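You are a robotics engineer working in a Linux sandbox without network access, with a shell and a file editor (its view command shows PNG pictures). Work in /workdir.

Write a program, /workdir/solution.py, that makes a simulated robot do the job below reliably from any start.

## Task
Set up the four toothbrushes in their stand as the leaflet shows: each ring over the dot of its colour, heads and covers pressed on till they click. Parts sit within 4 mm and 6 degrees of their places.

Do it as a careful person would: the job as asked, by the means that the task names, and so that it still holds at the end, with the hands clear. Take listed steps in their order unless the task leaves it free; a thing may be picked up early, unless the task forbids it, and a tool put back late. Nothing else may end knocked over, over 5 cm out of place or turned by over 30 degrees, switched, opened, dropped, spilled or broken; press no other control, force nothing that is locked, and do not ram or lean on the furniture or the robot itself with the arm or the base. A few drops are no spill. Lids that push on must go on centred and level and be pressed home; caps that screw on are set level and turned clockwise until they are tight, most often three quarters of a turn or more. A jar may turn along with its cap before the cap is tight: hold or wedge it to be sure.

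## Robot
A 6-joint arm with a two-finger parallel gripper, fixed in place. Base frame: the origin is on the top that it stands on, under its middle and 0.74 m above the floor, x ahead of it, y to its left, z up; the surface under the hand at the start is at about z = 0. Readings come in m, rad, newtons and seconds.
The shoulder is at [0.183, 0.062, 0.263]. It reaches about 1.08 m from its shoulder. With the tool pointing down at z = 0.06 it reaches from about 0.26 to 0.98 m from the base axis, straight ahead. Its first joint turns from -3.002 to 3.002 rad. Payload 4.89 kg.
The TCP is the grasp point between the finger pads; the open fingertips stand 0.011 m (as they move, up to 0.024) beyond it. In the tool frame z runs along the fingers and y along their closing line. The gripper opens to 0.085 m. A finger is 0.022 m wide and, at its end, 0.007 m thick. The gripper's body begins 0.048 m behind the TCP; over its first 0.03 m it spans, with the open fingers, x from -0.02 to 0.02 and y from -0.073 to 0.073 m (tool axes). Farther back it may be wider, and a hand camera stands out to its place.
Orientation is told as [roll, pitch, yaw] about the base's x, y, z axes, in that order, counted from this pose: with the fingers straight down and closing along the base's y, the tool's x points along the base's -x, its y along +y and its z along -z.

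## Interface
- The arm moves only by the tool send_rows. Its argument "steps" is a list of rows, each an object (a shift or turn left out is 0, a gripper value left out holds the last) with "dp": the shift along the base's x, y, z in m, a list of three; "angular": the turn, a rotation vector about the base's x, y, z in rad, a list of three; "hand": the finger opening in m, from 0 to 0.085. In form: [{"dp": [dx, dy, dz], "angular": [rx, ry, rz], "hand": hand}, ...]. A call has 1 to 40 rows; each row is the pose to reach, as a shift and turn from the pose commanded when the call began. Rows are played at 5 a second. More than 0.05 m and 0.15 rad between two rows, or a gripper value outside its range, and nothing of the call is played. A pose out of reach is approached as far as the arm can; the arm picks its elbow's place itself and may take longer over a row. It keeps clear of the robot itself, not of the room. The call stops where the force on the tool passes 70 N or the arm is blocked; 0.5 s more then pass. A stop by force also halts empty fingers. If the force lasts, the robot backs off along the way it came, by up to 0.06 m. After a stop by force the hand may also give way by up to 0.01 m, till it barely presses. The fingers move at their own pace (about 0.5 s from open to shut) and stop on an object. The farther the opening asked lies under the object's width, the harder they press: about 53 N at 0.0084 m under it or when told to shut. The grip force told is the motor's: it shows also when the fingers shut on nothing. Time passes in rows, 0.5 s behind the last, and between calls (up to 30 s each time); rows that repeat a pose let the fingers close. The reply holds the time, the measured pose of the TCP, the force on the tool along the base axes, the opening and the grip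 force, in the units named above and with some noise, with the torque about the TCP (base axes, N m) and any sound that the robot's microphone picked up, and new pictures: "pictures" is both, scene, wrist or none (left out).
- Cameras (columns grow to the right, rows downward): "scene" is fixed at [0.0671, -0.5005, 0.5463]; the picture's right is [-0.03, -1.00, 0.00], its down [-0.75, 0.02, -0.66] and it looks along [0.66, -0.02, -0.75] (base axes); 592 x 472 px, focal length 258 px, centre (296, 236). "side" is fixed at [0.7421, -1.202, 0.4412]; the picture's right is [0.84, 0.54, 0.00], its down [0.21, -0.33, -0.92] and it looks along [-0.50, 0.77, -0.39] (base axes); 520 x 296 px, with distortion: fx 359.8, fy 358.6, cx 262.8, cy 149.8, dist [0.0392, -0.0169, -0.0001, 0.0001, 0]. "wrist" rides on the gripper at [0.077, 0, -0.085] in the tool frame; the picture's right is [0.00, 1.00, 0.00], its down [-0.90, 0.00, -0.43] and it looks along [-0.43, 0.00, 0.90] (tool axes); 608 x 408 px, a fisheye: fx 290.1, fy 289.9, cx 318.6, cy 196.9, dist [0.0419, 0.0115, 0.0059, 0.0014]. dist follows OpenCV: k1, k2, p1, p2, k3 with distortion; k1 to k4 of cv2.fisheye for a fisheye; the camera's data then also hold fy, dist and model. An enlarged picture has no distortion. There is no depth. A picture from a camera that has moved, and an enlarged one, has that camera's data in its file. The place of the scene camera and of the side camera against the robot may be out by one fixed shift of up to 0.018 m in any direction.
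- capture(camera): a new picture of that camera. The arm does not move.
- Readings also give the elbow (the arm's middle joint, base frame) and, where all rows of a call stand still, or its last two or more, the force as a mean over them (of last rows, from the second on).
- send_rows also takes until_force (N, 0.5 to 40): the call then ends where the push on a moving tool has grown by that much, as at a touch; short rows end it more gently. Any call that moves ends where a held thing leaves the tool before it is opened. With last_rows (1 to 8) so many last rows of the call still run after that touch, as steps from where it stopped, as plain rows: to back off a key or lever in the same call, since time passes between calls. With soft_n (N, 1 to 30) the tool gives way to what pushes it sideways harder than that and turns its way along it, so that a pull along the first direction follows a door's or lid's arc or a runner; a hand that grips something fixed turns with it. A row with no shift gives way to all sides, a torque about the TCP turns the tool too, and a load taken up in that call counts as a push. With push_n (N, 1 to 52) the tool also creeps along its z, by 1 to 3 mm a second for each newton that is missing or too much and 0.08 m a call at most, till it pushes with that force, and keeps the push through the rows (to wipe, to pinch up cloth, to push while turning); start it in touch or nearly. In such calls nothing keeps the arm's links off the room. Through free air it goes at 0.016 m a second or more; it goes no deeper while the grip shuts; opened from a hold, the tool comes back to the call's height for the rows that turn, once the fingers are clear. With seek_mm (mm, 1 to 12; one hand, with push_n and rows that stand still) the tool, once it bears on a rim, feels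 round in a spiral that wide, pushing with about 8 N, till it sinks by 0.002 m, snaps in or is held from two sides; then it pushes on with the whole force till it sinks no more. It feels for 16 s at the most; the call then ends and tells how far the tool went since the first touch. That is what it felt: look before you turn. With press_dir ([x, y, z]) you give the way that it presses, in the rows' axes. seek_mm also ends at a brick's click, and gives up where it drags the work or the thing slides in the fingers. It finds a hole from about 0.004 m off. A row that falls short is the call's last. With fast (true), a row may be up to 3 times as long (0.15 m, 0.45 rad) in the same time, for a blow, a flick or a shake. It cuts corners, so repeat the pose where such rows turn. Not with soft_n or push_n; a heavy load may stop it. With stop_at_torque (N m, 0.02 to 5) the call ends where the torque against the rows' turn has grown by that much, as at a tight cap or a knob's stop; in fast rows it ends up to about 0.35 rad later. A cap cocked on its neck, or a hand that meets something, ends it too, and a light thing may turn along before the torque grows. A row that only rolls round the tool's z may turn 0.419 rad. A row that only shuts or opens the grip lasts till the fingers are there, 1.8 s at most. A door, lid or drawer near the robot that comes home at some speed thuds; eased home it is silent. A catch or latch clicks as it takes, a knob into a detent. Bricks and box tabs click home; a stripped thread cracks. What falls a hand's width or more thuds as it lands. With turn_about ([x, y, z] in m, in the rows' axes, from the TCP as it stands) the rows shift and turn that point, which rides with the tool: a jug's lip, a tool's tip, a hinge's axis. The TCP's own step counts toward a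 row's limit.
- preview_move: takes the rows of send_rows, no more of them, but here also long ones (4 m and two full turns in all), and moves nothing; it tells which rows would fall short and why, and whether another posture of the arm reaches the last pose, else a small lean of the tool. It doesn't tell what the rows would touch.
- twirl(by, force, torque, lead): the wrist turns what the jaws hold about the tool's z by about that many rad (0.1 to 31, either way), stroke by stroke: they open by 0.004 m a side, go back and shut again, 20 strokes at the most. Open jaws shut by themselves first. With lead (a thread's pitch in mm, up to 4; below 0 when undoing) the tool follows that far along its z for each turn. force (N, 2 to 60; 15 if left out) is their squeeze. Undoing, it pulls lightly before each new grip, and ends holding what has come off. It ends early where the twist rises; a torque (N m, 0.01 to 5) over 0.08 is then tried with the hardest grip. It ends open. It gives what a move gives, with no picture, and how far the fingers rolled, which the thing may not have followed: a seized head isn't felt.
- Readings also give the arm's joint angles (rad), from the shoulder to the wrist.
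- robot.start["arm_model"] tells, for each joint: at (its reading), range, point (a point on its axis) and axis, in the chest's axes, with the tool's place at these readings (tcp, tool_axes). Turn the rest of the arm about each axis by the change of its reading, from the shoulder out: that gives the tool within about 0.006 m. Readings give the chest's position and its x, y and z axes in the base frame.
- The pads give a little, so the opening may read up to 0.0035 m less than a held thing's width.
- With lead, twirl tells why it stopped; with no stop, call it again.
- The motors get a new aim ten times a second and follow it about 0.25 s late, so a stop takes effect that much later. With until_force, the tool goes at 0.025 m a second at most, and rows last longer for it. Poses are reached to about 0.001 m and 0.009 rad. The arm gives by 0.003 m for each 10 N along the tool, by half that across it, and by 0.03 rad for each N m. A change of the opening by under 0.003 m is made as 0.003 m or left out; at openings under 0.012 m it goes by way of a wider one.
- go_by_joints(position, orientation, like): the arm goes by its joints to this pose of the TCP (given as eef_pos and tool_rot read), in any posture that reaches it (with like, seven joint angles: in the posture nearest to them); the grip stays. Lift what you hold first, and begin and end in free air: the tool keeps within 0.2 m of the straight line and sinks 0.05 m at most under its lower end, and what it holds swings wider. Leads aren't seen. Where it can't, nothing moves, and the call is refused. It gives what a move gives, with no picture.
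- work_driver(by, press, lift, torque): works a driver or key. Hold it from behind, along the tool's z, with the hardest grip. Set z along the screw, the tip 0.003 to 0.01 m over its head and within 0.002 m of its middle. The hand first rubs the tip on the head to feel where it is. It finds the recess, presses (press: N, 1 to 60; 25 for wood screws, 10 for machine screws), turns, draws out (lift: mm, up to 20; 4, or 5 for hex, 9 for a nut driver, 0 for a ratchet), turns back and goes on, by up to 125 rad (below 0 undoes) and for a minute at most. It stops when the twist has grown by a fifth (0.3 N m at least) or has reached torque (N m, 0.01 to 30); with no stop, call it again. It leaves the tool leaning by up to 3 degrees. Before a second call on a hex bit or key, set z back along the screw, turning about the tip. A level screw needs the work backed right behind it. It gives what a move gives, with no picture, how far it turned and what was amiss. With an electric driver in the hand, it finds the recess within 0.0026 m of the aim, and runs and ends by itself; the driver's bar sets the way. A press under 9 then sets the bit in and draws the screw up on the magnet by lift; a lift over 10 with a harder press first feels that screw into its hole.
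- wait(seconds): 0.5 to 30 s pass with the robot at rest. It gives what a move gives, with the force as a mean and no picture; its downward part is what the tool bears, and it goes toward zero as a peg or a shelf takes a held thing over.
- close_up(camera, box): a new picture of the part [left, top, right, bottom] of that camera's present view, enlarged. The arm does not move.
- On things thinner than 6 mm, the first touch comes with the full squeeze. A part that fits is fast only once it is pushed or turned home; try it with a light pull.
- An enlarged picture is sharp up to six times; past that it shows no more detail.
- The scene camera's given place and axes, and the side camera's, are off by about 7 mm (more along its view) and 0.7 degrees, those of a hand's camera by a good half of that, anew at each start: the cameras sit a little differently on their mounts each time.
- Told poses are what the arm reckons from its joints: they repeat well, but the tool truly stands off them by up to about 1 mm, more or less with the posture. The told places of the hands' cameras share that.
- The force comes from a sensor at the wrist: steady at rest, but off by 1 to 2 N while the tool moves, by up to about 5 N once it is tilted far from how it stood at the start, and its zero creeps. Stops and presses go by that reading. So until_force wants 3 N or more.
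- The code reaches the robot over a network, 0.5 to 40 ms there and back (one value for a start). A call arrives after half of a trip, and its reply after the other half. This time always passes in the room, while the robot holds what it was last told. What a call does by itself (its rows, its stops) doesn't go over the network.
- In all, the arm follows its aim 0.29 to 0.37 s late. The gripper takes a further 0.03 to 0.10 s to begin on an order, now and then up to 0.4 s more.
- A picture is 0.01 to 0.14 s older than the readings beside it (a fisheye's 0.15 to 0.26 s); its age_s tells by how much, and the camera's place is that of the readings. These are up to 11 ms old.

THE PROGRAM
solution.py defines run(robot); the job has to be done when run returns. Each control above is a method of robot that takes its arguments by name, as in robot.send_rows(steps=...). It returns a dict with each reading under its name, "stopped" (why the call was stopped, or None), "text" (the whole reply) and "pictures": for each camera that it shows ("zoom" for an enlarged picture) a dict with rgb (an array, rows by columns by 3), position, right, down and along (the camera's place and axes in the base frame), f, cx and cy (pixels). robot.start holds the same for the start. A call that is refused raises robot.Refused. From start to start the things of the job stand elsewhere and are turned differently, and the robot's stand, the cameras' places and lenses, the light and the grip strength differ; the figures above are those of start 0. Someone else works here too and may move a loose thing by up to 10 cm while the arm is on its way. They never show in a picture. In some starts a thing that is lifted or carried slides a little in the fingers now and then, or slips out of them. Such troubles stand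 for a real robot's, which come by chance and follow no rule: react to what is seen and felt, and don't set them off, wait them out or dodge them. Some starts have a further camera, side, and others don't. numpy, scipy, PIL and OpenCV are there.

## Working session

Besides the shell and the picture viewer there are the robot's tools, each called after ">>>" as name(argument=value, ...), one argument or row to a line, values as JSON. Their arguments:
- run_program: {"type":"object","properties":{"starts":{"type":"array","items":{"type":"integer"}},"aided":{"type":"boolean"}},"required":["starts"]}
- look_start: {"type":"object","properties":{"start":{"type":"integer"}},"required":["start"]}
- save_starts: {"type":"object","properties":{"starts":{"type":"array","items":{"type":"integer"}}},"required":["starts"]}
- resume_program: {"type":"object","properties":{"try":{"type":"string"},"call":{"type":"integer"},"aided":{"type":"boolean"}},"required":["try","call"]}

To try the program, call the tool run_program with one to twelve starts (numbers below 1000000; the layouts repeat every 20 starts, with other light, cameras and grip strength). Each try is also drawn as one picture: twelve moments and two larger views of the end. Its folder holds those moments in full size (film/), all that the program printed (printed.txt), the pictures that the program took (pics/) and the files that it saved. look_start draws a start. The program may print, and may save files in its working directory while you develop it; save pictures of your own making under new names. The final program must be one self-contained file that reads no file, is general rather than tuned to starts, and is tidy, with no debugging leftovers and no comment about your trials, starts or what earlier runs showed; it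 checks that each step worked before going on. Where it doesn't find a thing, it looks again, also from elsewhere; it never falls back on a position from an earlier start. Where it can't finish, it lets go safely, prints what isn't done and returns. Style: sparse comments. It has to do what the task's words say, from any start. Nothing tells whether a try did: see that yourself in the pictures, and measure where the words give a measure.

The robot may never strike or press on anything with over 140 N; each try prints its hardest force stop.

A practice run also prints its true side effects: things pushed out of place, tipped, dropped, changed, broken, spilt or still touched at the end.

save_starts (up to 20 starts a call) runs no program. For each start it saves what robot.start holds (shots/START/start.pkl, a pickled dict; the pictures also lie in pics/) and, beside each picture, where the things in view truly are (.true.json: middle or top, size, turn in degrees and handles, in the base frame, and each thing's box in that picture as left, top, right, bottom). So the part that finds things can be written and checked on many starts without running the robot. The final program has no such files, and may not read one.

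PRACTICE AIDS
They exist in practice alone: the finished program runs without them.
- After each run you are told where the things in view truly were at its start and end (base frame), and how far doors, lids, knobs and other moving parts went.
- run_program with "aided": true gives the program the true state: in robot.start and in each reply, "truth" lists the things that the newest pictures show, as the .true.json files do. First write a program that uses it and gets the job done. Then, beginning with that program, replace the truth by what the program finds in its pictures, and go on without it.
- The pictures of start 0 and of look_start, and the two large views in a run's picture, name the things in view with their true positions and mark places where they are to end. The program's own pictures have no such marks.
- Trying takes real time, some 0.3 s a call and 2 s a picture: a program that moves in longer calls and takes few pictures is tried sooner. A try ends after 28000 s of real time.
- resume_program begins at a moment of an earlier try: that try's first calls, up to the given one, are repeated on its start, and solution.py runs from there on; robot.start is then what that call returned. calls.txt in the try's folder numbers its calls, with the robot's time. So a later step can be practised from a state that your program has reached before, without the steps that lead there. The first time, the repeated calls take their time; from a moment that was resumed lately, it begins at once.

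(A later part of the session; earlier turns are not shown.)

View /workdir/v/a.png

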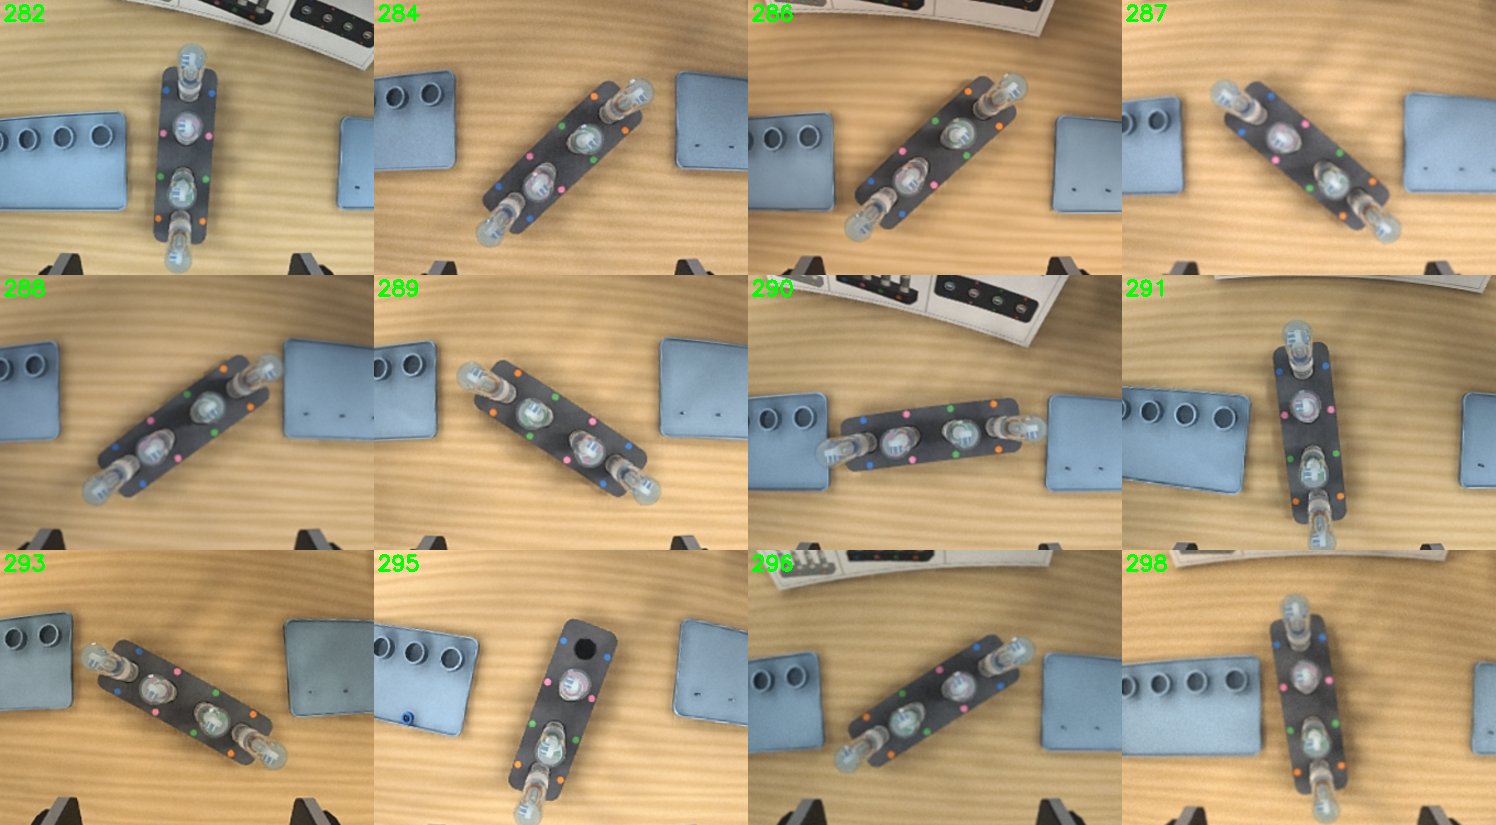

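```bash
cd /workdir && sed -n 1,560p src/h_job.py
```

```text
# ---------------------------------------------------------------- what is known of the table

@dataclass(frozen=True)
class Kind:
    """How a part is held, put on and told in a picture. Lengths are in m."""
    width: float
    opening: float
    squeeze: float
    low: float  # the pads may bear from this height over its foot
    high: float  # to this one
    seat: float  # where its foot ends, over the handle's foot
    gate: float  # where its foot passes the way in
    slack: float  # it goes freely till it is this far over its seat
    tiers: tuple  # radius and top of each part of its hull
    good_fit: float  # shares of its outline that lie on edges
    least_fit: float
    lying_fit: float
    faced: bool = False
    clicks: bool = False
    bias: float = 0.0
    sway: float = 0.003

    @property
    def hand(self):
        """Points on the open hand, and on the fingertips once they have closed on the part."""
        closed = hand_points(self.width + 2 * MM)
        return np.vstack([hand_points(self.opening), closed[closed[:, 2] > 0.015]])


KINDS = {
    'handle': Kind(width=0.0267, opening=0.037, squeeze=0.018, low=0.086, high=0.112, seat=0.0, gate=0.028,
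                   slack=-0.004, tiers=((0.0136, 0.113), (0.0102, 0.118), (0.0055, 0.147)),
                   good_fit=0.52, least_fit=0.34, lying_fit=0.46, faced=True),
    'ring': Kind(width=0.0184, opening=0.028, squeeze=0.012, low=0.0012, high=0.009, seat=0.118, gate=0.127,
                 slack=-0.004, tiers=((0.0094, 0.009),), good_fit=0.58, least_fit=0.5, lying_fit=0.2),
    'head': Kind(width=0.013, opening=0.024, squeeze=0.0, low=0.008, high=0.023, seat=0.127, gate=0.147,
                 slack=0.014, tiers=((0.009, 0.066),), good_fit=0.52, least_fit=0.4, lying_fit=0.36,
                 faced=True, clicks=True, sway=0.015),
    'cover': Kind(width=0.0255, opening=0.040, squeeze=0.017, low=0.052, high=0.084, seat=0.112, gate=0.193,
                  slack=0.009, tiers=((0.013, 0.086),), good_fit=0.4, least_fit=0.26, lying_fit=0.3,
                  clicks=True, bias=0.0015),
}
STEPS = list(KINDS)


class Part:
    """`pose` is where the part was last seen, `place` the hole that it stands in or over."""

    def __init__(self, name, pose, colour=None):
        self.name, self.pose, self.colour = name, pose, colour
        self.kind, self.shape = KINDS[name], SHAPES[name]
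        self.place, self.fast, self.lost, self.face_unseen = None, False, False, name == 'handle'
        self.tries, self.bumps = 12, []

    @property
    def lying(self):
        return self.pose.tilt > 45 * DEG

    @property
    def middle(self):
        return self.pose.at(self.shape.length / 2)

    @property
    def way_out(self):
        """The shift that takes the fingers from their grip to clear above the part."""
        return max(0.04, self.shape.length - self.kind.low + 0.014) * (Z if self.lying else self.pose.R[:, 2])

    def faced(self, pose, view):
        """The pose, for a handle turned to where the view shows its button."""
        turned = see_button(pose, view) if self.name == 'handle' else None
        self.face_unseen &= turned is None
        return turned or pose

    def shyness(self, tool):
        """What speaks against a grip near those in which the hand met something."""
        return sum(30 * np.exp(-(apart(tool, bump) / 0.025) ** 2) for bump in self.bumps)

    def lose(self):
        self.lost, self.face_unseen = True, self.name == 'handle'

    def blocks(self):
        if not self.lying:
            return [post(self.pose.at(top / 2), radius + top / 2 * self.pose.tilt, self.pose.p[2] + top)
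                    for radius, top in self.kind.tiers]
        top = max(self.pose.p[2], self.pose.at(self.shape.length)[2]) + self.shape.radius
        return [Block(upright(self.middle, self.pose.heading), (self.shape.length / 2, self.shape.radius), MM, top)]

    def box(self, pose=None, margin=0.0):
        r, length = self.shape.radius + margin, self.shape.length
        return (pose or self.pose)(list(itertools.product((-r, r), (-r, r), (-margin / 2, length + margin / 2))))


class Table:
    """The things on the table. The robot's hand and what it holds are the Job's business."""

    def __init__(self):
        self.stand, self.dots = None, None
        self.trays, self.fixtures, self.parts = [], [], []
        self.held = None

    def resting(self, but=None):
        return [part for part in self.parts if not part.lost and part is not self.held and part is not but]

    def member(self, name, place):
        return next((part for part in self.parts if part.name == name and part.place == place), None)

    def is_on(self, name, place):
        part = self.member(name, place)
        return bool(part) and not part.lost and part is not self.held and part.fast == part.kind.clicks

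    def is_ready(self, name, place):
        return all(self.is_on(earlier, place) for earlier in STEPS[:STEPS.index(name)])

    def home(self, part, place):
        return self.stand @ upright(HOLES[place] + Z * part.kind.seat)

    def is_over(self, part, place):
        return np.linalg.norm((part.pose.p - self.home(part, place).p)[:2]) < 0.02

    def bodies(self, but=None):
        """The parts' hulls. A lost part may still be on its brush."""
        return [block for part in self.parts if part is not self.held and part is not but
                and (part.place is not None or not part.lost) for block in part.blocks()]

    def is_taken(self, part, pose):
        """Whether another part is known to be where the pose would put this one."""
        return clearance(pose.at(part.shape.length / 2)[None], self.bodies(part)) < 0

    def floors(self):
        stand = [Block(self.stand, STAND_HALF, 0.01, STAND.length)] if self.stand else []
        return stand + [Block(tray, TRAY_HALF, 0.014, TRAY_FLOOR) for tray in self.trays]

    def floor(self, points):
        return np.max([block.top * (block.beside(points) < 0) for block in self.floors()], 0)

    def blocks(self, but=None):
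        found = self.floors() + self.fixtures + self.bodies(but)
        found += [Block(tray, TRAY_HALF, 0.014, TRAY_RIM, TRAY_WALL) for tray in self.trays]
        if self.trays:
            found += [post(self.trays[0](slot), 0.017, CUP_TOP) for slot in BACK_ROW]
            found += [post(self.trays[1](slot), 0.003, 0.02) for slot in FRONT_ROW]
        return found

    def fence(self, trays, otherwise):
        """Until their contents are known, trays count as tall. The leaflet stands behind them."""
        places = np.array([tray.p for tray in trays] or [otherwise])
        back = places[:, 0].min() - TRAY_HALF[0] - 0.13
        self.fixtures = [Block(upright((back - 0.3, places[:, 1].mean(), 0)), (0.3, 0.7), 0.01, 0.295)]
        self.fixtures += [Block(tray, TRAY_HALF + 0.02, 0.01, 0.155) for tray in trays]

    def furnish(self, handles, heads):
        """Notes the two trays, the parts in their slots, and the tub at the end of the row."""
        self.trays = [handles, heads]
        self.fence(self.trays, handles.p)
        outward = np.sign(handles.inverse()(heads.p)[1]) * -Y
        self.fixtures[1:] = [Block(handles @ upright(outward * 0.29 - X * 0.1), (0.16, 0.13), 0.01, 0.1)]
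        self.parts = [Part(name, tray @ upright(slot)) for name, tray, row in
                      (('handle', handles, BACK_ROW), ('head', heads, FRONT_ROW), ('cover', heads, BACK_ROW))
                      for slot in row]
        for colour in self.dots:
            self.parts.append(Part('ring', handles @ upright(0.06 * X), colour))
            self.parts[-1].lose()

    def move(self, poses):
        """The stand and the trays are now at these poses; what stood in them has gone along."""
        for part in self.resting():
            for block, pose in zip(self.floors(), poses):
                if block.beside(part.pose.p) < 0:
                    part.pose = pose @ block.place.inverse() @ part.pose
                    break
        self.stand, *self.trays = poses

    def walls(self, part):
        """What stands up from the floor near the part."""
        return [block for block in self.blocks(part)
                if block.beside(part.middle) < 0.3 and block.top > self.floor(part.middle) + MM]

    def low_room(self, tools, part, hand):
        """The clearance of the hand at each of the tool poses, close over the floor by the part."""
        walls = self.walls(part)
        points, body = np.array([tool(hand) for tool in tools]), hand[:, 2] < -0.04
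        above = points[..., 2] - self.floor(points)
        room = np.minimum(clearance(points[:, ~body], walls), clearance(points[:, body], walls) - 0.008)
        return np.where((above.min(1) < MM) | (above[:, body].min(1) < 0.01), -0.02, room)

    def room(self, tools, part, pose):
        """The clearance of the open hand at each of the tool poses, taken round the standing part at that pose."""
        near = [block for block in self.blocks(part) if block.top > pose.p[2] + part.kind.low - MM
                and block.beside(pose.p) < 0.2
                and (block.beside(pose.p) > 0 or block.top > pose.at(part.kind.high)[2])]
        hand = part.kind.hand
        return clearance(np.array([tool(hand) for tool in tools]), near)

    def free_spots(self, near):
        """Bare places on the top, along the row of trays, the best first."""
        a, b = (tray.p for tray in self.trays)
        spots = combine(a + (b - a) * np.linspace(-0.1, 1.1, 19)[:, None], np.arange(-0.06, 0.19, 0.03)[:, None] * X)
        room = np.min([block.beside(spots) for block in self.blocks()], 0)
        order = np.argsort(0.05 * np.linalg.norm(spots - near, axis=1) - np.minimum(room, 0.08))
        return spots[order][room[order] > 0.03]


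# ---------------------------------------------------------------- moving about and looking

class Scout(Table):
    def __init__(self, robot):
        super().__init__()
        self.robot, self.arm, self.in_hand, self.wary = robot, Arm(robot), None, False

    def hull(self):
        hand = hand_points(self.arm.opening)
        return np.vstack([hand, body_points(self.held.shape, self.in_hand)]) if self.held else hand

    def others(self, but=None):
        """What may hide a thing from the camera."""
        held = [(self.held.shape, self.arm.tool @ self.in_hand)] if self.held else []
        return held + [(part.shape, part.pose) for part in self.resting(but)]

    def route(self, goal, joints):
        """Poses from here to over the goal, clear of all that is known, turning where the arm has room."""
        arm = self.arm
        start, end = tool_angles(arm.tool.R), tool_angles(goal.R)
        swing = joints[0] - joints[5] - arm.joints[0] + arm.joints[5]
        end[0] = start[0] + swing + wrap(end[0] - start[0] - swing)
        sweep = np.abs(end - start).sum()
        hub = (arm.tool.p + goal.p) / 2
        if sweep > 0.4:
            out = (hub - arm.pivots[0]) * (1, 1, 0)
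            hub = hub - out + unit(out) * np.clip(np.linalg.norm(out), 0.42, 0.7)
        line = np.vstack([np.linspace(arm.tool.p, hub, 50, endpoint=False), np.linspace(hub, goal.p, 51)])
        radius = np.linalg.norm((line[1:] - arm.pivots[0])[:, :2], axis=1)
        turns = np.clip(np.minimum(radius - 0.36, 0.76 - radius), 1e-3, 0.04)
        turns /= turns.sum()
        effort = np.maximum(np.linalg.norm(np.diff(line, axis=0), axis=1) / 0.04, turns * sweep / 0.135) + 1e-6
        table = np.c_[line, start + np.r_[0, np.cumsum(turns)][:, None] * (end - start)]
        rows = interp1d(np.r_[0, np.cumsum(effort)], table.T, fill_value='extrapolate')(
            np.linspace(0, effort.sum(), int(effort.sum()) + 2)).T
        poses, hull = [Pose(row[:3], tool_axes(*row[3:])) for row in rows], self.hull()
        blocks = self.blocks()
        if any(part.lost and part.name != 'ring' for part in self.parts):
            blocks.append(post(arm.pivots[0], 0.65 if self.held else 2, TALLEST))
        rise = rise_needed(np.array([pose(hull) for pose in poses]), blocks, 0.018)
        heights = rows[:, 2] + np.maximum(rise + (0.02 if self.held else 0.011), 0)
        needed = np.pad(np.where(rise > -0.03, heights, 0), 2, 'edge')
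        heights = np.maximum(heights, np.lib.stride_tricks.sliding_window_view(needed, 5).max(1))
        heights = np.minimum(np.maximum.accumulate(heights), np.maximum.accumulate(heights[::-1])[::-1])
        poses = [Pose([*pose.p[:2], z], pose.R) for pose, z in zip(poses, heights)]
        return poses[:1] * (2 if heights[0] > arm.tool.p[2] + 0.002 else 0) + poses[1:] + poses[-1:]

    def travel(self, goal):
        """Once something has gone wrong, the hand feels its way down."""
        arm, joints = self.arm, self.arm.solve(goal)
        if apart(goal, arm.tool) < 0.006 and arm.follow([goal], hold=0):
            return
        for attempt in range(0 if joints is None else 4):
            if attempt == 3 and self.stand:
                arm.unwind(self.stand.p)
            elif attempt >= 2:
                self.sidestep(goal)
            route = self.route(goal, joints)
            if self.wary and route[-1].p[2] > goal.p[2] + 0.008:
                there = arm.follow(route, step=0.045, hold=0) and arm.follow([goal], step=0.01, hold=1, until_force=8)
            else:
                there = arm.follow(route + [goal], step=0.045, hold=1)
            if there:
                return
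            if arm.stopped:
                raise Trouble('the hand met something on its way')
        raise Trouble('the arm could not get there')

    def sidestep(self, goal):
        """Where the arm stops short of the robot's own body: a little outwards, then round the base."""
        arm = self.arm
        out = unit((arm.tool.p - arm.pivots[0]) * (1, 1, 0))
        side = np.cross(Z, out) * np.sign(np.cross(out, goal.p - arm.tool.p)[2])
        poses = [arm.tool.shifted(0.02 * out + way * side) for way in (0, 0.04, 0.08, 0.12)]
        rise = rise_needed(np.vstack([pose(self.hull()) for pose in poses]), self.blocks(), 0.018) + 0.011
        arm.follow([pose.shifted(Z * max(rise, 0)) for pose in poses], hold=0)

    def go_up(self):
        """Straight up, over anything that may stand where it is not known to."""
        rise = TALLEST + 0.01 - self.arm.tool(self.hull())[:, 2].min()
        if rise > 0:
            self.arm.follow([self.arm.tool.shifted(Z * rise)], hold=0)

    def look_at(self, point, distance, yaw, lean=15 * DEG):
        """Points the wrist camera at the place, from as near that direction as the arm allows."""
        if not self.held:
            self.arm.opening = 0.085
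        choices = itertools.product(np.arange(-6, 6) * np.pi / 6, (0, -0.4, 0.3, -0.7), (0, 0.05, 0.12))
        hull, blocks = self.hull(), self.blocks()
        for off, tip, back in sorted(choices, key=lambda c: abs(c[0]) + 3 * abs(c[1]) + 20 * c[2]):
            axes = tool_axes(yaw + off, lean + tip)
            eye = Pose((0, 0, 0), axes) @ self.arm.eye_in_tool
            goal = Pose(point - (distance + back) * eye.R @ unit(np.array([0, -0.15, 1])) - eye.p, axes)
            if clearance(goal(hull), blocks) > 0.015 and self.arm.reaches(goal):
                return self.travel(goal)
        raise Trouble('the arm could not look there')

    def overview(self, point, yaw=0.0, enlarged=None):
        """A picture from over the place or, where the arm cannot get there, from where it is."""
        with suppress(Trouble):
            self.look_at(point, 0.32, yaw)
        return self.arm.picture(enlarged)

    def fixed_views(self):
        return [View(self.robot.capture(camera=name)['pictures'][name])
                for name in ('scene', 'side') if name in self.robot.start['pictures']]

    def guesses(self, shape):
        """Rough places of the stand or the trays: first from the start's picture, then from new ones."""
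        for _, pose in find_slabs(View(self.robot.start['pictures']['scene']), shape, 1 if shape is STAND else 2):
            yield pose
        for views in (lambda: [self.arm.picture()], self.fixed_views):
            found = sorted((slab for view in views() for slab in find_slabs(view, shape, 3)), key=lambda s: -s[0])
            yield from (pose for merit, pose in found if merit > 0.45 and self.arm.within_reach(pose.p))

    def survey(self):
        scene = View(self.robot.start['pictures']['scene'])
        for tries_left in (2, 1, 0):
            self.fence([pose for _, pose in find_slabs(scene, TRAY, 2)], self.robot.start['eef_pos'])
            try:
                self.find_stand()
                self.calibrate()
                self.furnish(*self.find_trays())
                return self.find_rings()
            except Trouble:
                self.go_up()
                if not tries_left:
                    raise

    def find_stand(self):
        for guess in self.guesses(STAND):
            view = self.overview(guess.at(STAND.length), self.arm.easy_yaw(guess.p))
            starts = [guess] + [pose for _, pose in find_slabs(view, STAND, 1)]
            pose, share = best_fit(fit_dots(start, view, 0.024, 6 * DEG) for start in starts)
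            pose, dots = read_dots(pose, view)
            if share > 0.45 and dots:
                self.stand, self.dots = upright(pose.p * (1, 1, 0), pose.yaw), dots
                return
        raise Trouble('the stand was not found')

    def calibrate(self):
        """Looks at the stand's dots from several sides to learn how the wrist camera really sits."""
        arm, sightings = self.arm, []
        middle = arm.easy_yaw(self.stand.p)
        for off, lean, distance in ((0, 0, 0.2), (100, 5, 0.24), (50, 40, 0.26), (-50, -15, 0.29), (-110, 20, 0.26)):
            self.look_at(self.stand.at(STAND.length), distance, middle + off * DEG, lean * DEG)
            view = arm.picture(self.stand(DOTS.reshape(-1, 3) * (1.5, 1.25, 1)))
            pose, share = fit_dots(self.stand, view, 0.02, 3 * DEG)
            if share < 0.5:
                raise Trouble('the stand did not stay in place')
            sightings.append((view, view.project(pose(DOTS.reshape(-1, 3)))))
            arm.mount, self.stand = calibrate(sightings, self.stand)

    def fit_slab(self, shape, guess, view):
        """The stand or a tray at or near the guess, or None."""
        starts = [pose.spun(np.pi * (np.cos(pose.yaw - guess.yaw) < 0)).shifted(Z * guess.p[2])
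                  for _, pose in find_slabs(view, shape, 2) if np.linalg.norm(pose.p - guess.p) < 0.14]
        pose, share = best_fit(fit_level(shape, start, view, 0.02, 4.5 * DEG) for start in [guess] + starts)
        return pose if share > 0.25 else None

    def find_trays(self):
        found = {}
        for guess in self.guesses(TRAY):
            if any(np.linalg.norm(guess.p - tray.p) < 0.12 for tray in found.values()):
                continue
            tray = self.fit_slab(TRAY, guess, self.overview(guess.p))
            if not tray:
                continue
            view = self.arm.picture(tray(np.vstack(TRAY.lines)))
            tray, _ = fit_level(TRAY, tray, view, 0.003, 1.2 * DEG, step=0.5 * MM)
            name, tray = read_tray(tray, view)
            found[name] = tray
            if len(found) == 2:
                return found['handle'], found['head']
        raise Trouble('the two trays were not found')

    def review(self):
        """Looks whether the stand, a tray or a loose ring has been moved."""
        poses = []
        for shape, old in zip((STAND, TRAY, TRAY), (self.stand, *self.trays)):
            new = self.fit_slab(shape, old, self.overview(old.at(shape.length)))
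            poses.append(new if new and apart(new, old) > 0.004 else old)
        self.move(poses)
        self.find_rings()

    def find_rings(self):
        """Finds the rings that lie on or near the handles' tray."""
        middle = self.trays[0](0.06 * X)
        rings = [part for part in self.parts if part.name == 'ring' and part.place is None and part is not self.held
                 and np.linalg.norm((part.pose.p - middle)[:2]) < 0.16]
        for ring in rings:
            ring.lost = True
        views = self.loose_things(middle, 0.16) if rings else []
        for ring in rings:
            for pose in self.candidates(ring, views, middle, lying=False)[:1]:
                ring.pose, ring.lost = pose, False

    def is_open(self, point):
        """Whether the point is on the open top round the trays."""
        ahead, aside, _ = point - (self.trays[0].p + self.trays[1].p) / 2
        fenced = any(block.beside(point) < 0 for block in self.fixtures)
        return abs(ahead) < 0.4 and abs(aside) < 0.7 and self.arm.within_reach(point) and not fenced

    def loose_things(self, middle, reach):
        """Two views of the place, in which the fingers and what is accounted for do not count."""
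        views = []
        for side in sorted((1, -1), key=lambda side: side * (middle - self.arm.tool.p)[1]):
            view = self.overview(middle + side * 0.07 * Y, enlarged=middle + lattice(reach, reach))
            hand = hand_points(view.opening)
            fingers = hand[(hand[:, 2] > -0.06) & (hand[:, 0] < 0.03)]
            for finger in (1, -1):
                view.overlook(view.tool(fingers[finger * fingers[:, 1] > 0.03]))
            for part in self.resting():
                view.overlook(body_points(part.shape, part.pose))
            for dot in self.stand(np.vstack([DOTS, SIDE_DOTS]).reshape(-1, 3)):
                view.overlook(dot + lattice(3 * MM, 3 * MM, np.eye(3)))
            for tray, (outer, inner) in itertools.product(self.trays, zip(TRAY.lines[:4], TRAY.lines[4:])):
                view.overlook(tray(np.vstack([outer, inner])))
                view.overlook(tray(outer * (1, 1, 0)))
                view.overlook(tray(inner * (1, 1, TRAY_FLOOR / TRAY_RIM)))
            views.append(view)
        return views

    def candidates(self, part, views, middle, lying):
        """Poses in which the pictures may show the part, standing or lying, the likeliest first."""
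        shape = STEM if part.name == 'head' else part.shape
        if part.name == 'ring':
            spots = [blob for view in views for blob in ring_blobs(view, middle, 0.2, self.dots[part.colour])]
            reach, step = 0.012, MM
        else:
            spots, reach, step = middle + lattice(0.1, 0.05), 0.025, (2 if lying else 1) * MM
        poses = [upright((0, 0, 0), yaw) @ laid(shape) for yaw in np.arange(72) * 5 * DEG] if lying else [Pose()]
        found = []
        for spot in np.reshape(spots, (-1, 3)) * (1, 1, 0):
            shifts = lattice(reach, step)
            shifts[:, 2] = self.floor(spot + shifts)
            found.append(search(shape, [pose.shifted(spot) for pose in poses], shifts, views, 0.6 * step))
        spread = (0.01, 0.01, 0.003, 0.1, 0.1, 0.1) if lying else (0.01, 0.01, 1e-4, 0.003, 0.003, 1e-4)
        fits = [refine(shape, pose, views, spread) for pose, _ in sorted(found, key=lambda fit: -fit[1])[:8]]
        return [pose for pose, share in sorted(fits, key=lambda fit: -fit[1])
                if share > 0.2 and self.is_open(pose.at(shape.length / 2)) and not self.is_taken(part, pose)]

    def search_for(self, part, place):
        """Looks for a lost part: on the brush, where it was, and then farther and farther round."""
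        last = part.pose
        self.go_up()
        if self.is_over(part, place):
            if self.examine(part, self.home(part, place), place):
                return
        elif self.examine(part, last if part.lying else upright([*last.p[:2], self.floor(last.p)], last.yaw)):
            return
        spots = [spot for spot in last.p * (1, 1, 0) + lattice(0.8, 0.2) if self.is_open(spot)]
        for spot in sorted(spots, key=lambda spot: np.linalg.norm(spot - last.p)):
            views = self.loose_things(spot, 0.14)
            for lying in (False, True):
                if any(self.examine(part, pose) for pose in self.candidates(part, views, spot, lying)[:2]):
                    return
        part.pose, part.place, part.fast = last, None, False
        raise Missing('it was not found')

    def examine(self, part, pose, place=None):
        """Looks from two sides whether the lost part is at that pose."""
        part.pose, part.place, part.lost = pose, place, False
        with suppress(Trouble):
            seen = self.locate_lying(part) if part.lying else self.locate_twice(part)
            if seen and (place is not None or not self.is_taken(part, part.pose)):
                part.fast = part.fast and place is not None
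                return True
        part.lose()
        self.go_up()
        return False

    def has_colour(self, part, pose, view):
        return part.colour is None or ring_colour(pose, view, self.dots, self.others(part)) == part.colour

    def locate(self, part, yaw=None):
        """Looks closely at a standing part, from here or from that side; corrects its pose if it is there."""
        if yaw is not None:
            try:
                self.look_at(part.middle, 0.22, yaw, -10 * DEG)
            except Trouble:
                return False
        view = self.arm.picture(part.box(margin=0.008))
        others, start, fits = self.others(part), upright(part.pose.p, part.pose.yaw), []
        shifts, sway = lattice(8 * MM, 0.7 * MM), part.kind.sway
        spread = [0.01, 0.01, 1e-4, sway, sway, 0.3 if part.kind.faced else 1e-4]
        if part.place is None:
            start.p[2] = self.floor(start.p)
        elif part.name != 'handle':
            start.p[:2] = self.member('handle', part.place).pose.p[:2]
            shifts = combine(lattice(1.4 * MM, 0.7 * MM), lattice(9 * MM, MM, [Z]))
            spread[:3] = 0.0005, 0.0005, 0.01
        trials = [([start], shifts, spread, 1.0)]
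        if part.name == 'head':
            trials.append(([start.spun(a) for a in np.arange(-180, 180, 8) * DEG], shifts, spread, 1.0))
        if part.place is None:
            leans = lattice(8, 1) * (4 if part.name == 'ring' else 1.5) * DEG
            poses = [start.swung(start.p, lean).shifted(Z * part.shape.radius * np.linalg.norm(lean)) for lean in leans]
            trials.append((poses, lattice(4 * MM, 0.7 * MM), [*spread[:3], 0.03, 0.03, spread[5]], 0.8))
        for poses, shifts, spread, trust in trials:
            pose, _ = search(part.shape, poses, shifts, [view], 0.5 * MM, others)
            prior = Pose([*start.p[:2], pose.p[2]], pose.R)
            pose, share = best_fit(refine(part.shape, spun, [view], spread, prior, others=others)
                                   for spun in likely_spins(part.shape, pose, [view], 16 * DEG))
            fits.append((pose, share * trust))
            if share > part.kind.good_fit:
                break
        pose, share = best_fit(fits)
        if share < part.kind.least_fit or not self.has_colour(part, pose, view):
            return False
        pose = part.faced(pose, view)
        part.pose = pose if pose.tilt > 2 * DEG else upright(pose.p, pose.yaw)
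        return True

    def locate_twice(self, part):
        """Whether looks from two sides agree on a standing part."""
        seen = []
        for yaw, needed in ((0.5, 0), (-1.2, 1), (2.4, 2)):
            if self.locate(part, yaw):
                seen.append(part.middle)
            if len(seen) == 2 or len(seen) < needed:
                break
        return len(seen) == 2 and np.linalg.norm(seen[0] - seen[1]) < 0.004

    def locate_lying(self, part):
        views = []
        for side in (1, -1):
            self.look_at(part.middle, 0.24, part.pose.heading + side * 1.0, -10 * DEG)
            views.append(self.arm.picture(part.box(margin=0.02)))
        pose, share = fit_lying(part.shape, part.pose, views, self.others(part))
        if share < part.kind.lying_fit or not self.has_colour(part, pose, views[0]):
            return False
        part.pose = pose
        return True

    def confirm(self, part):
        """Makes sure that the part is where it should be, if need be from another side."""
        yaw = tool_angles(self.arm.tool.R)[0]
        if not (self.locate_lying(part) if part.lying else self.locate(part) or self.locate(part, yaw + 1)):
            part.lose()
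            raise Trouble('it is not where it was')
        self.find_face(part)

    def find_face(self, part):
        """Looks at a standing handle from side after side till its button has shown."""
        for side in (0, 2, -2, 1, -1, 3):
            if part.face_unseen and not part.lying:
                self.locate(part, part.pose.yaw + np.pi + side)


# ---------------------------------------------------------------- the job

class Job(Scout):
    def __init__(self, robot):
        super().__init__(robot)
        self.faults = {}
```

```bash
cd /workdir && sed -n 560,1056p src/h_job.py
```

```text
        self.faults = {}

    # taking a part

    def plan_grip(self, part, goal):
        """The best way to hold a standing part, as the tool's pose in the part's frame."""
        kind, tip = part.kind, finger_tip(part.kind.width)
        line = np.linspace(kind.low, kind.high, 12)[:, None] * Z
        grips, costs = [], []
        for azimuth, lean, offset in itertools.product(
                np.arange(24) * 15 * DEG, np.radians([0, 12, -12, 22, -22, 32, -32]), np.arange(-12, 13, 3) * MM):
            axes = tool_axes(azimuth, lean)
            end = turn(Z * azimuth)[:, 0] * offset + Z * (kind.low + 0.011 * abs(np.sin(lean)))
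            grip = Pose(end - axes[:, 2] * tip, axes)
            x, _, z = grip.inverse()(line).T
            touch = (np.abs(x) < 0.0085) & (z < tip + 1e-6) & (z > tip - 0.036)
            on_button = part.name == 'handle' and abs(np.sin(azimuth)) > 0.75
            if touch.mean() > 0.55 and not on_button:
                grips.append(grip)
                costs.append(abs(lean) * 6 + 4 * (1 - touch.mean()) + 250 * abs(x[touch].mean())
                             + (2 if kind.faced else 0.3) * np.cos(azimuth) + part.shyness(part.pose @ grip))
        room = self.room([part.pose @ grip for grip in grips], part, part.pose)
        if kind.faced:
            room = np.minimum(room, self.room([goal @ grip for grip in grips], part, goal))
        for i in np.argsort(np.array(costs) + (np.maximum(0.008 - room, 0) / 0.0025) ** 2):
            tool = part.pose @ grips[i]
            there = [goal.shifted(Z * z) @ grips[i] for z in (0, 0.06)] if kind.faced else []
            if room[i] > 0.5 * MM and self.arm.reaches(*there, tool.shifted(part.way_out), tool):
                return grips[i]
        raise HemmedIn('there is no way to take hold of it')

    def hover(self, part, tool):
        self.arm.opening = part.kind.opening
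        self.travel(tool.shifted(part.way_out))

    def grasp(self, part, tool):
        arm = self.arm
        self.hover(part, tool)
        if not arm.follow([tool], step=0.005, hold=1, until_force=5):
            part.bumps.append(tool)
            raise Trouble('the fingers met something on the way down')
        arm.grip(part.kind.squeeze)
        if abs(arm.width - part.kind.width) > 0.003:
            arm.grip(part.kind.opening)
            raise Trouble('the fingers did not close on it')
        self.held, self.in_hand = part, arm.tool.inverse() @ part.pose
        self.in_hand.p[1] = 0

    def pick(self, part, goal):
        for _ in range(3):
            grip, before = self.plan_grip(part, goal), part.pose
            self.hover(part, part.pose @ grip)
            self.confirm(part)
            if apart(part.pose, before) < 0.003:
                break
        self.grasp(part, part.pose @ grip)

    def see_held(self, view):
        """Measures how the part now sits in the fingers; tells by how much it has moved, if that shows."""
        part, tool = self.held, self.arm.tool
        before = tool @ self.in_hand
        frame = np.array([np.cross(tool.R[:, 1], before.R[:, 2]), tool.R[:, 1], before.R[:, 2]]).T
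        spread = (0.002, 0.001, 0.002, 0.01, 0.02, 0.2 if part.kind.faced else 1e-4)
        across = lattice(1.5 * MM, 0.5 * MM, frame.T[1:2])
        fits = []
        for tilt, reach, slide in ((0, 2, 0), (0, 4, 14), *((tilt, 3, 8) for tilt in (3, -3, 7, -7, 12, -12))):
            shifts = combine(across, lattice(reach * MM, 0.6 * MM, frame.T[:1]),
                             lattice(slide * MM, 2 * MM, frame.T[2:]))
            start = before.swung(tool.at(0.012), tool.R[:, 1] * tilt * DEG)
            pose, _ = search(part.shape, [start], shifts, [view], 0.5 * MM)
            fits.append(best_fit(refine(part.shape, spun, [view], spread, frame=frame)
                                 for spun in likely_spins(part.shape, pose, [view], 48 * DEG)))
            if fits[-1][1] > part.kind.good_fit:
                break
        pose, share = best_fit(fits)
        if share < part.kind.least_fit:
            return None
        pose = part.faced(pose, view)
        self.in_hand = tool.inverse() @ pose
        return apart(pose, before)

    def release(self):
        arm, part, held = self.arm, self.held, self.arm.tool @ self.in_hand
        part.pose, part.face_unseen, self.held = held, part.name == 'handle', None
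        if not part.lying:
            part.pose = upright(held.p, held.yaw)
            if part.place is None:
                part.pose.p[2] = self.floor(held.p)
            elif part.fast or not part.kind.clicks:
                part.pose.p[2] = self.home(part, part.place).p[2]
        arm.grip(part.kind.opening)
        arm.follow([arm.tool.shifted(part.way_out)], step=0.02, hold=1)

    # standing up what has fallen

    def links_clear(self, tool):
        """Whether the arm can lean the tool like that with its wrist clear of everything."""
        joints = self.arm.solve(tool)
        if joints is None or not self.arm.reaches(tool.shifted(0.2 * Z), tool):
            return False
        pivots = self.arm.chain(joints)[2]
        links = np.linspace(pivots[2:5], pivots[3:6], 8).reshape(-1, 3)
        return links[:, 2].min() > 0.07 and clearance(links, self.blocks()) > 0.058

    def plan_rescue(self, part):
        """A grip on a lying part, and whether it leaves the hand over the top once the part is upright."""
        kind, pose, tip = part.kind, part.pose, finger_tip(part.kind.width)
        hand, closed = hand_points(kind.opening), hand_points(kind.width)
        heights = np.linspace(min(0.01, kind.high / 3), min(0.075, kind.high - MM), 7)
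        tools, costs, stands = [], [], []
        for lean, roll, side, height, depth in itertools.product(
                np.radians([-40, -20, 0, 12, 22, 30, 38, 46, 56]), np.radians([0, 12, -12, 24, -24]), (1, -1),
                heights, np.minimum([0.011, 0.007, 0.004], part.shape.radius - 2 * MM)):
            level = tool_axes(pose.heading + np.pi * (side < 0), side * lean)
            axes = turn(pose.R[:, 2] * roll) @ level
            corner = pose.at(height) + depth * unit(axes[:, 2] - axes[:, 2] @ pose.R[:, 2] * pose.R[:, 2])
            tools.append(Pose(corner - axes @ (-np.sign(side * lean) * 0.011, 0, tip), axes))
            drop = max(0.0, 2 * MM - pose.inverse()(tools[-1](closed))[:, 2].min())
            stands.append(lean > 0.3 and drop < 0.012)
            costs.append(2 * abs(roll) + abs(lean - 0.7) - 300 * depth + 20 * abs(height - part.shape.length / 2)
                         + (drop / MM if stands[-1] else 25) + part.shyness(tools[-1]))
        points = np.array([(pose.inverse() @ tool)(hand) for tool in tools])
        room = np.minimum(self.low_room(tools, part, kind.hand), clearance(points, Part(part.name, Pose()).blocks()))
        for i in np.argsort(costs + (np.maximum(0.005 - room, 0) / 0.0015) ** 2):
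            if room[i] > 0.5 * MM and self.links_clear(tools[i]):
                return tools[i], stands[i]
        raise HemmedIn('there is no way to take hold of it')

    def stand_up(self, part):
        """Where the hand has no room to stand a lying part up at once, it first lays it down elsewhere."""
        for _ in range(3):
            tool, stands = self.plan_rescue(part)
            self.go_up()
            self.travel(tool.shifted(0.2 * Z))
            self.grasp(part, tool)
            self.park(stands)
            if stands:
                return
            self.confirm(part)
        raise Trouble('it could not be stood up')

    def open_spots(self, part):
        """Shifts that take a part along the floor to where the hand has more room, the best first."""
        pose, kind = part.pose, part.kind
        axis = np.linspace(pose.p, pose.at(part.shape.length), 24) * (1, 1, 0)
        paths = np.array([np.arange(17)[:, None] * 0.005 * turn(Z * a)[:, 0] for a in np.arange(24) * 15 * DEG])
        gaps = clearance(axis + paths[:, :, None], self.walls(part))
        free = np.minimum.accumulate(gaps, 1) > min(gaps[0, 0], part.shape.radius) - MM
        shifts = paths[:, 1:][free[:, 1:]]
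        ends = pose.at((kind.low + kind.high) / 2 if part.lying else 0) * (1, 1, 0) + shifts
        ends[:, 2] = self.floor(ends) + 0.004
        yaws = pose.heading + np.arange(0, 360, 180 if part.lying else 45) * DEG
        tools = [Pose(end - axes[:, 2] * finger_tip(kind.opening), axes) for end in ends
                 for axes in [tool_axes(yaw, 0, roll) for yaw in yaws for roll in (0, 0.1, -0.1)]]
        room = self.low_room(tools, part, kind.hand).reshape(len(ends), -1).max(1) if tools else np.zeros(0)
        return shifts[np.argsort(0.05 * np.linalg.norm(shifts, axis=1) - np.minimum(room, 0.006))]

    def plan_drag(self, part):
        """A pose in which the shut fingertips bear on the part, and a stroke that draws it into the open.
        A lying part rolls under the fingertips by half of what they move across it."""
        crests, axis = [part.pose.at(part.shape.length)], part.pose.R[:, 2]
        if part.lying:
            crests = [part.pose.at(part.kind.high * t) + Z * part.shape.radius for t in (0.2, 0.55, 0.9)]
        tilts = np.radians([0, 14, -14, 28, -28])
        for shift in self.open_spots(part)[:12:3]:
            across = (shift - shift @ axis * axis) * part.lying
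            share = min(1.0, 0.012 / (np.linalg.norm(across) + 1e-9))
            stroke, lead = (shift + across) * share, across * share / 2
            tools, costs = [], []
            for yaw, lean, roll, crest in itertools.product(np.arange(8) * np.pi / 4, tilts, tilts, crests):
                axes = tool_axes(part.pose.heading + yaw, lean, roll)
                tools.append(Pose(crest - lead - finger_tip(0) * axes[:, 2], axes))
                costs.append(8 * (abs(lean) + abs(roll)) + 300 * abs(lead @ axes[:, 1]) + part.shyness(tools[-1]))
            room = np.min([self.low_room([tool.shifted(stroke * t) for tool in tools], part, hand_points(0))
                           for t in (0, 0.5, 1)], 0)
            for i in np.argsort(costs + (np.maximum(0.005 - room, 0) / 0.0015) ** 2):
                if room[i] > MM and self.links_clear(tools[i]):
                    return tools[i], stroke
        raise Trouble('there is no way to get at it')

    def drag(self, part):
        """Draws a part that cannot be gripped away from what hems it in."""
        arm, lightly = self.arm, {'push_n': 4, 'press_dir': [0, 0, -1]}
        tool, stroke = self.plan_drag(part)
        part.bumps.append(tool)
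        self.go_up()
        arm.opening = 0.0
        self.travel(tool.shifted(0.2 * Z))
        arm.follow([tool.shifted(0.06 * Z)], hold=0)
        if arm.follow([tool.shifted(0.008 * Z)], step=0.005, hold=0, until_force=5):
            arm.follow([arm.tool], hold=8, **lightly)
            arm.follow([arm.tool.shifted(stroke)], step=0.003, **lightly)
        part.pose = part.pose.shifted(stroke / 2)
        part.lose()

    def parking(self, spot, yaw, stands):
        """The tool's pose that has the held part standing or lying on the spot."""
        part, fingers = self.held, self.in_hand.R[2]
        rest = Pose() if stands else laid(part.shape).spun(-np.arctan2(fingers[1], fingers[0]))
        tool = upright(spot, yaw) @ rest @ self.in_hand.inverse()
        return tool.shifted(Z * max(0.0, MM - tool(hand_points(part.kind.width))[:, 2].min()))

    def can_stand_up(self, part, pose):
        part.pose = pose
        with suppress(HemmedIn):
            return self.plan_rescue(part)[1]

    def park(self, stands=True):
        """Puts the held part on a bare spot and lets go of it."""
        arm, part = self.arm, self.held
        self.go_up()
        hull = np.vstack([hand_points(part.kind.opening), body_points(part.shape, self.in_hand)])
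        blocks = self.blocks()
        yaws = sorted(np.arange(12) * np.pi / 6, key=lambda a: apart(self.parking(X, a, stands), Pose(X, arm.tool.R)))
        for spot, yaw in itertools.product(self.free_spots(arm.tool.p), yaws):
            tool = self.parking(spot, yaw, stands)
            if (clearance(tool(hull), blocks) > 0.015 and self.links_clear(tool)
                    and (stands or self.can_stand_up(part, tool @ self.in_hand))):
                break
        else:
            raise Trouble('there is no room to put it down')
        self.travel(tool.shifted(0.2 * Z))
        arm.follow([tool.shifted(0.03 * Z)])
        if stands:
            self.see_held(arm.picture(part.box(arm.tool @ self.in_hand)))
            tool = self.parking(spot, (arm.tool @ self.in_hand).yaw, stands)
        arm.follow([tool.shifted(0.012 * Z)])
        arm.follow([tool.shifted(-0.004 * Z)], step=0.002, until_force=3)
        part.place = None
        self.release()
        self.go_up()

    # putting a part on

    def best_turn(self, part, goal):
        """How far the goal must turn for the hand's sake; a round part goes on with the camera in front."""
        spins = np.arange(-18, 18) * 10 * DEG
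        tools = [goal.spun(a) @ self.in_hand.inverse() for a in spins]
        room = self.room(tools, part, goal)
        if part.kind.faced:
            costs = np.abs(spins) + 10 * (room < 2 * MM)
        else:
            facing = np.cos([tool_angles(tool.R)[0] - self.stand.yaw for tool in tools])
            costs = (np.maximum(0.012 - room, 0) / 0.003) ** 2 + facing
        for i in np.argsort(costs):
            if self.arm.reaches(tools[i].shifted(Z * (part.kind.gate - part.kind.seat + 0.03)), tools[i]):
                return spins[i]
        raise Trouble('its place is out of reach')

    def see_target(self, part, place, view):
        """Where the part's way in truly is, as a shift from where it should be."""
        if part.name == 'handle':
            pose, share = fit_level(STAND, self.stand, view, 0.006, 1.5 * DEG, self.others())
            if share < 0.4:
                raise Trouble('the stand is not where it was')
            return (pose(HOLES[place]) - self.stand(HOLES[place])) * (1, 1, 0)
        below = self.member('head' if part.name == 'cover' else 'handle', place)
        others, start = self.others(below), self.home(below, place)
        start = upright([*below.pose.p[:2], start.p[2]], below.pose.yaw)
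        pose, _ = search(below.shape, [start], lattice(4 * MM, 0.5 * MM), [view], 0.4 * MM, others)
        spread = (0.002, 0.002, 1e-4, below.kind.sway, below.kind.sway, 0.05)
        pose, share = refine(below.shape, pose, [view], spread, others=others)
        if share < below.kind.least_fit:
            raise Trouble('the brush is not where it was')
        return (pose.at(part.kind.gate - below.kind.seat) - self.stand(HOLES[place])) * (1, 1, 0)

    def carry(self, part, place):
        """Brings the part over its place and measures both. Returns the pose that it is to take."""
        arm, kind, home = self.arm, part.kind, self.home(part, place)
        goal = home.spun(self.best_turn(part, home))
        for higher in (0, 0.006, 0.012, 0.003):
            self.travel(goal.shifted(Z * (kind.gate - kind.seat + 0.028 + higher)) @ self.in_hand.inverse())
            if arm.width < kind.width - 0.004:
                raise Dropped('it slipped out of the fingers')
            below = self.stand(DOTS[place]) if part.name == 'handle' else part.box(goal.shifted(-0.015 * Z))
            view = arm.picture(np.vstack([part.box(arm.tool @ self.in_hand), below]))
            moved = self.see_held(view)
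            off = self.see_target(part, place, view)
            if moved is not None and moved < 0.003:
                break
            if kind.faced:
                goal = home.spun(self.best_turn(part, home))
        return goal.shifted(off)

    def height(self, goal):
        return (self.arm.tool @ self.in_hand).p[2] - goal.p[2]

    def enter(self, part, goal):
        """Lowers the part through its way in; tells whether it went. A cover keeps off the bristles at first."""
        arm, kind = self.arm, part.kind
        bias = self.stand.R[:, 0] * kind.bias
        above = goal.shifted(bias + Z * (kind.gate - kind.seat + 2 * MM)) @ self.in_hand.inverse()
        arm.follow([above], step=0.02, hold=1)
        arm.settle(above, self.in_hand.p)
        free = arm.force[2]
        arm.shift(-6 * MM * Z)
        if arm.force[2] - free < 3:
            inside = arm.tool.shifted(Z * (kind.slack - self.height(goal)) - bias)
            arm.follow([inside], step=0.003, hold=1, until_force=5)
            if self.height(goal) < max(kind.slack, -0.002) + 0.0045:
                return True
        arm.follow([above], step=0.02, hold=0)
        return False

    def put(self, part, place):
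        """Where the part meets an edge, the robot looks again and feels round for the way in."""
        circle = np.array([(np.cos(a), np.sin(a), 0) for a in np.arange(6) * np.pi / 3]) * MM
        part.place = None
        self.arm.follow([self.arm.tool.shifted(part.way_out)], step=0.015, hold=1)
        for offsets in ([0], [0, *circle], [0, *2 * circle]):
            goal = self.carry(part, place)
            if any(self.enter(part, goal.shifted(off)) for off in offsets):
                part.place = place
                return
        raise Trouble('it would not go in')

    def twist(self, angle):
        """Turns the held part about its axis, as far towards that angle as the hand can follow; tells how far."""
        part, held = self.held, self.arm.tool @ self.in_hand
        tools = [held.spun(a) @ self.in_hand.inverse() for a in np.linspace(0, angle, int(abs(angle) / 0.1) + 2)[1:]]
        rooms = self.room(tools, part, held)
        free = [room > MM and self.arm.solve(tool) is not None for tool, room in zip(tools, rooms)]
        tools = tools[:(free + [False]).index(False)]
        if tools:
            self.arm.follow(tools, hold=1)
        return wrap((self.arm.tool @ self.in_hand).yaw - held.yaw)

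    def face(self, part):
        """Turns the part on its place to face the front; tells whether it does."""
        for _ in range(3):
            self.see_held(self.arm.picture(part.box(self.arm.tool @ self.in_hand)))
            angle = wrap(self.stand.yaw - (self.arm.tool @ self.in_hand).yaw)
            if abs(angle) > DEG:
                self.twist(angle)
            if abs(angle) < 3 * DEG:
                return True
        return False

    def press(self, part):
        arm, home = self.arm, self.home(part, part.place)
        free, clicks = arm.force[2], arm.clicks
        while arm.force[2] - free < (10 if arm.clicks > clicks else 52) and self.height(home) > -0.007:
            arm.shift(-4 * MM * Z)
        part.fast = arm.clicks > clicks
        arm.send([Pose([*arm.aim.p[:2], arm.tool.p[2]], arm.aim.R)] * 2)

    def tamp(self, ring, place):
        """Pushes a ring that hangs askew on its handle down onto its seat."""
        arm, home = self.arm, self.member('handle', place).pose @ upright(Z * ring.kind.seat)
        arm.opening = 0.0145
        self.in_hand = Pose(Z * (ring.shape.length + finger_tip(arm.opening)), DOWN).inverse()
        tool = home.spun(self.best_turn(ring, home)) @ self.in_hand.inverse()
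        self.travel(tool.shifted(0.04 * Z))
        arm.follow([tool], step=0.002, hold=0, until_force=6)
        ring.lose()

    # checking

    def misturns(self, place):
        """How far the handle, and the head once it is fast, face away from the front."""
        parts = [self.member(name, place) for name in ('handle', 'head')]
        return [wrap(part.pose.yaw - self.stand.yaw) for part in parts if part and part.fast == part.kind.clicks]

    def check_handle(self, place, side=None):
        """Measures the handle anew; a head that is fast has turned with it."""
        handle, head = self.member('handle', place), self.member('head', place)
        before, handle.face_unseen = handle.pose.yaw, True
        seen = self.locate(handle, side)
        self.find_face(handle)
        if head and head.fast:
            head.pose = head.pose.spun(handle.pose.yaw - before)
        for part in self.parts:
            if not seen and handle.face_unseen and part.place == place:
                part.lose()

    def sits_right(self, part):
        """Whether the part is home; the topmost part of a brush also answers for the way it faces."""
        if part.place is None or not self.is_on(part.name, part.place):
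            return False
        turns = self.misturns(part.place)
        straight = abs(np.mean(turns)) < 2.5 * DEG and np.abs(turns).max() < 5.5 * DEG
        later = STEPS[STEPS.index(part.name) + 1:]
        covered = any(self.is_on(name, part.place) and KINDS[name].clicks for name in later)
        home = np.linalg.norm(part.pose.p - self.home(part, part.place).p) < 3.5 * MM
        return covered or home and (straight or part.name == 'ring')

    # the whole

    def choose(self, name, place):
        """The part that is on that brush already, else a fallen one, else the nearest."""
        colour = list(self.dots)[place]
        free = [part for part in self.parts
                if part.name == name and part.place is None and part.colour in (None, colour) and part.tries > 0]
        return self.member(name, place) or min(free, default=None, key=lambda part: (
            not (part.lost or part.lying), np.linalg.norm(part.pose.p - self.stand.p)))

    def fit_on(self, part, place):
        if part.name == 'ring' and self.is_over(part, place) and not self.member('head', place):
            self.tamp(part, place)
        if part.lost:
            self.search_for(part, place)
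            if part.place is not None and (part.name == 'ring' or self.sits_right(part)):
                return
        elif part.lying:
            self.confirm(part)
        if part.lying:
            self.stand_up(part)
        self.pick(part, self.home(part, place))
        if part.fast:
            turned = self.twist(-np.mean(self.misturns(place)))
            for other in (self.member('handle', place), self.member('head', place)):
                other.pose = other.pose.spun(turned)
        else:
            if part.place is None:
                self.put(part, place)
            if (not part.kind.faced or self.face(part)) and part.kind.clicks:
                self.press(part)
        self.release()
        if part.name != 'handle':
            self.check_handle(place)
        self.confirm(part)

    def recover(self, part, place, trouble):
        """Leaves the hand empty and high, and looks what has changed."""
        self.wary = True
        if self.held and isinstance(trouble, Dropped):
            part.pose, self.held = self.arm.tool @ self.in_hand, None
            part.lose()
            self.arm.grip(part.kind.opening)
        elif self.held and part.place is not None:
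            self.release()
        elif isinstance(trouble, HemmedIn) and (part.lying or part.name == 'ring'):
            self.drag(part)
        self.go_up()
        self.review()
        if self.held:
            self.park()
        if part.name != 'handle' and self.is_on('handle', place):
            self.check_handle(place, self.stand.yaw + np.pi)

    def install(self, part, place):
        """Works on one part of one brush till it sits right or its tries are used up."""
        trouble = None
        while trouble or part.tries > 0 and self.is_ready(part.name, place) and not self.sits_right(part):
            try:
                if trouble:
                    self.recover(part, place, trouble)
                    trouble = None
                else:
                    part.tries -= 1
                    self.fit_on(part, place)
            except Trouble as error:
                part.tries -= 5 if isinstance(error, Missing) else bool(trouble)
                trouble = self.faults[part.name, place] = error
                if part.tries < -8:
                    raise

    def build(self, place, names):
        for name in names:
            if part := self.choose(name, place):
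                self.install(part, place)

    def work(self):
        """Each step of the leaflet is done on all four brushes, after a check of the steps before it."""
        self.survey()
        for step, place in itertools.product(range(len(STEPS)), range(4)):
            self.build(place, STEPS[:step + 1])
        for place in range(4):
            if self.is_on('handle', place):
                self.check_handle(place, self.stand.yaw + np.pi)
            self.build(place, STEPS)
        self.overview(self.stand.at(0.15))

    def give_up(self):
        """Sets down what the hand still holds, and lifts the hand."""
        with suppress(Trouble):
            if self.held:
                self.arm.follow([self.arm.tool.shifted(-self.arm.tool.p[2] * Z)], step=0.005, until_force=4)
                self.release()
        self.go_up()

    def report(self):
        for (place, colour), name in itertools.product(enumerate(self.dots or ()), STEPS):
            part = self.member(name, place)
            if not (part and self.sits_right(part)):
                otherwise = 'it does not sit right' if part else 'it was not put on'
                print(f'The {name} of the {colour} brush is not done: {self.faults.get((name, place), otherwise)}.')


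def run(robot):
    job = Job(robot)
    try:
        job.work()
    except Exception as trouble:
        print(f'The job is not finished: {trouble}.')
        job.give_up()
    job.report()
```

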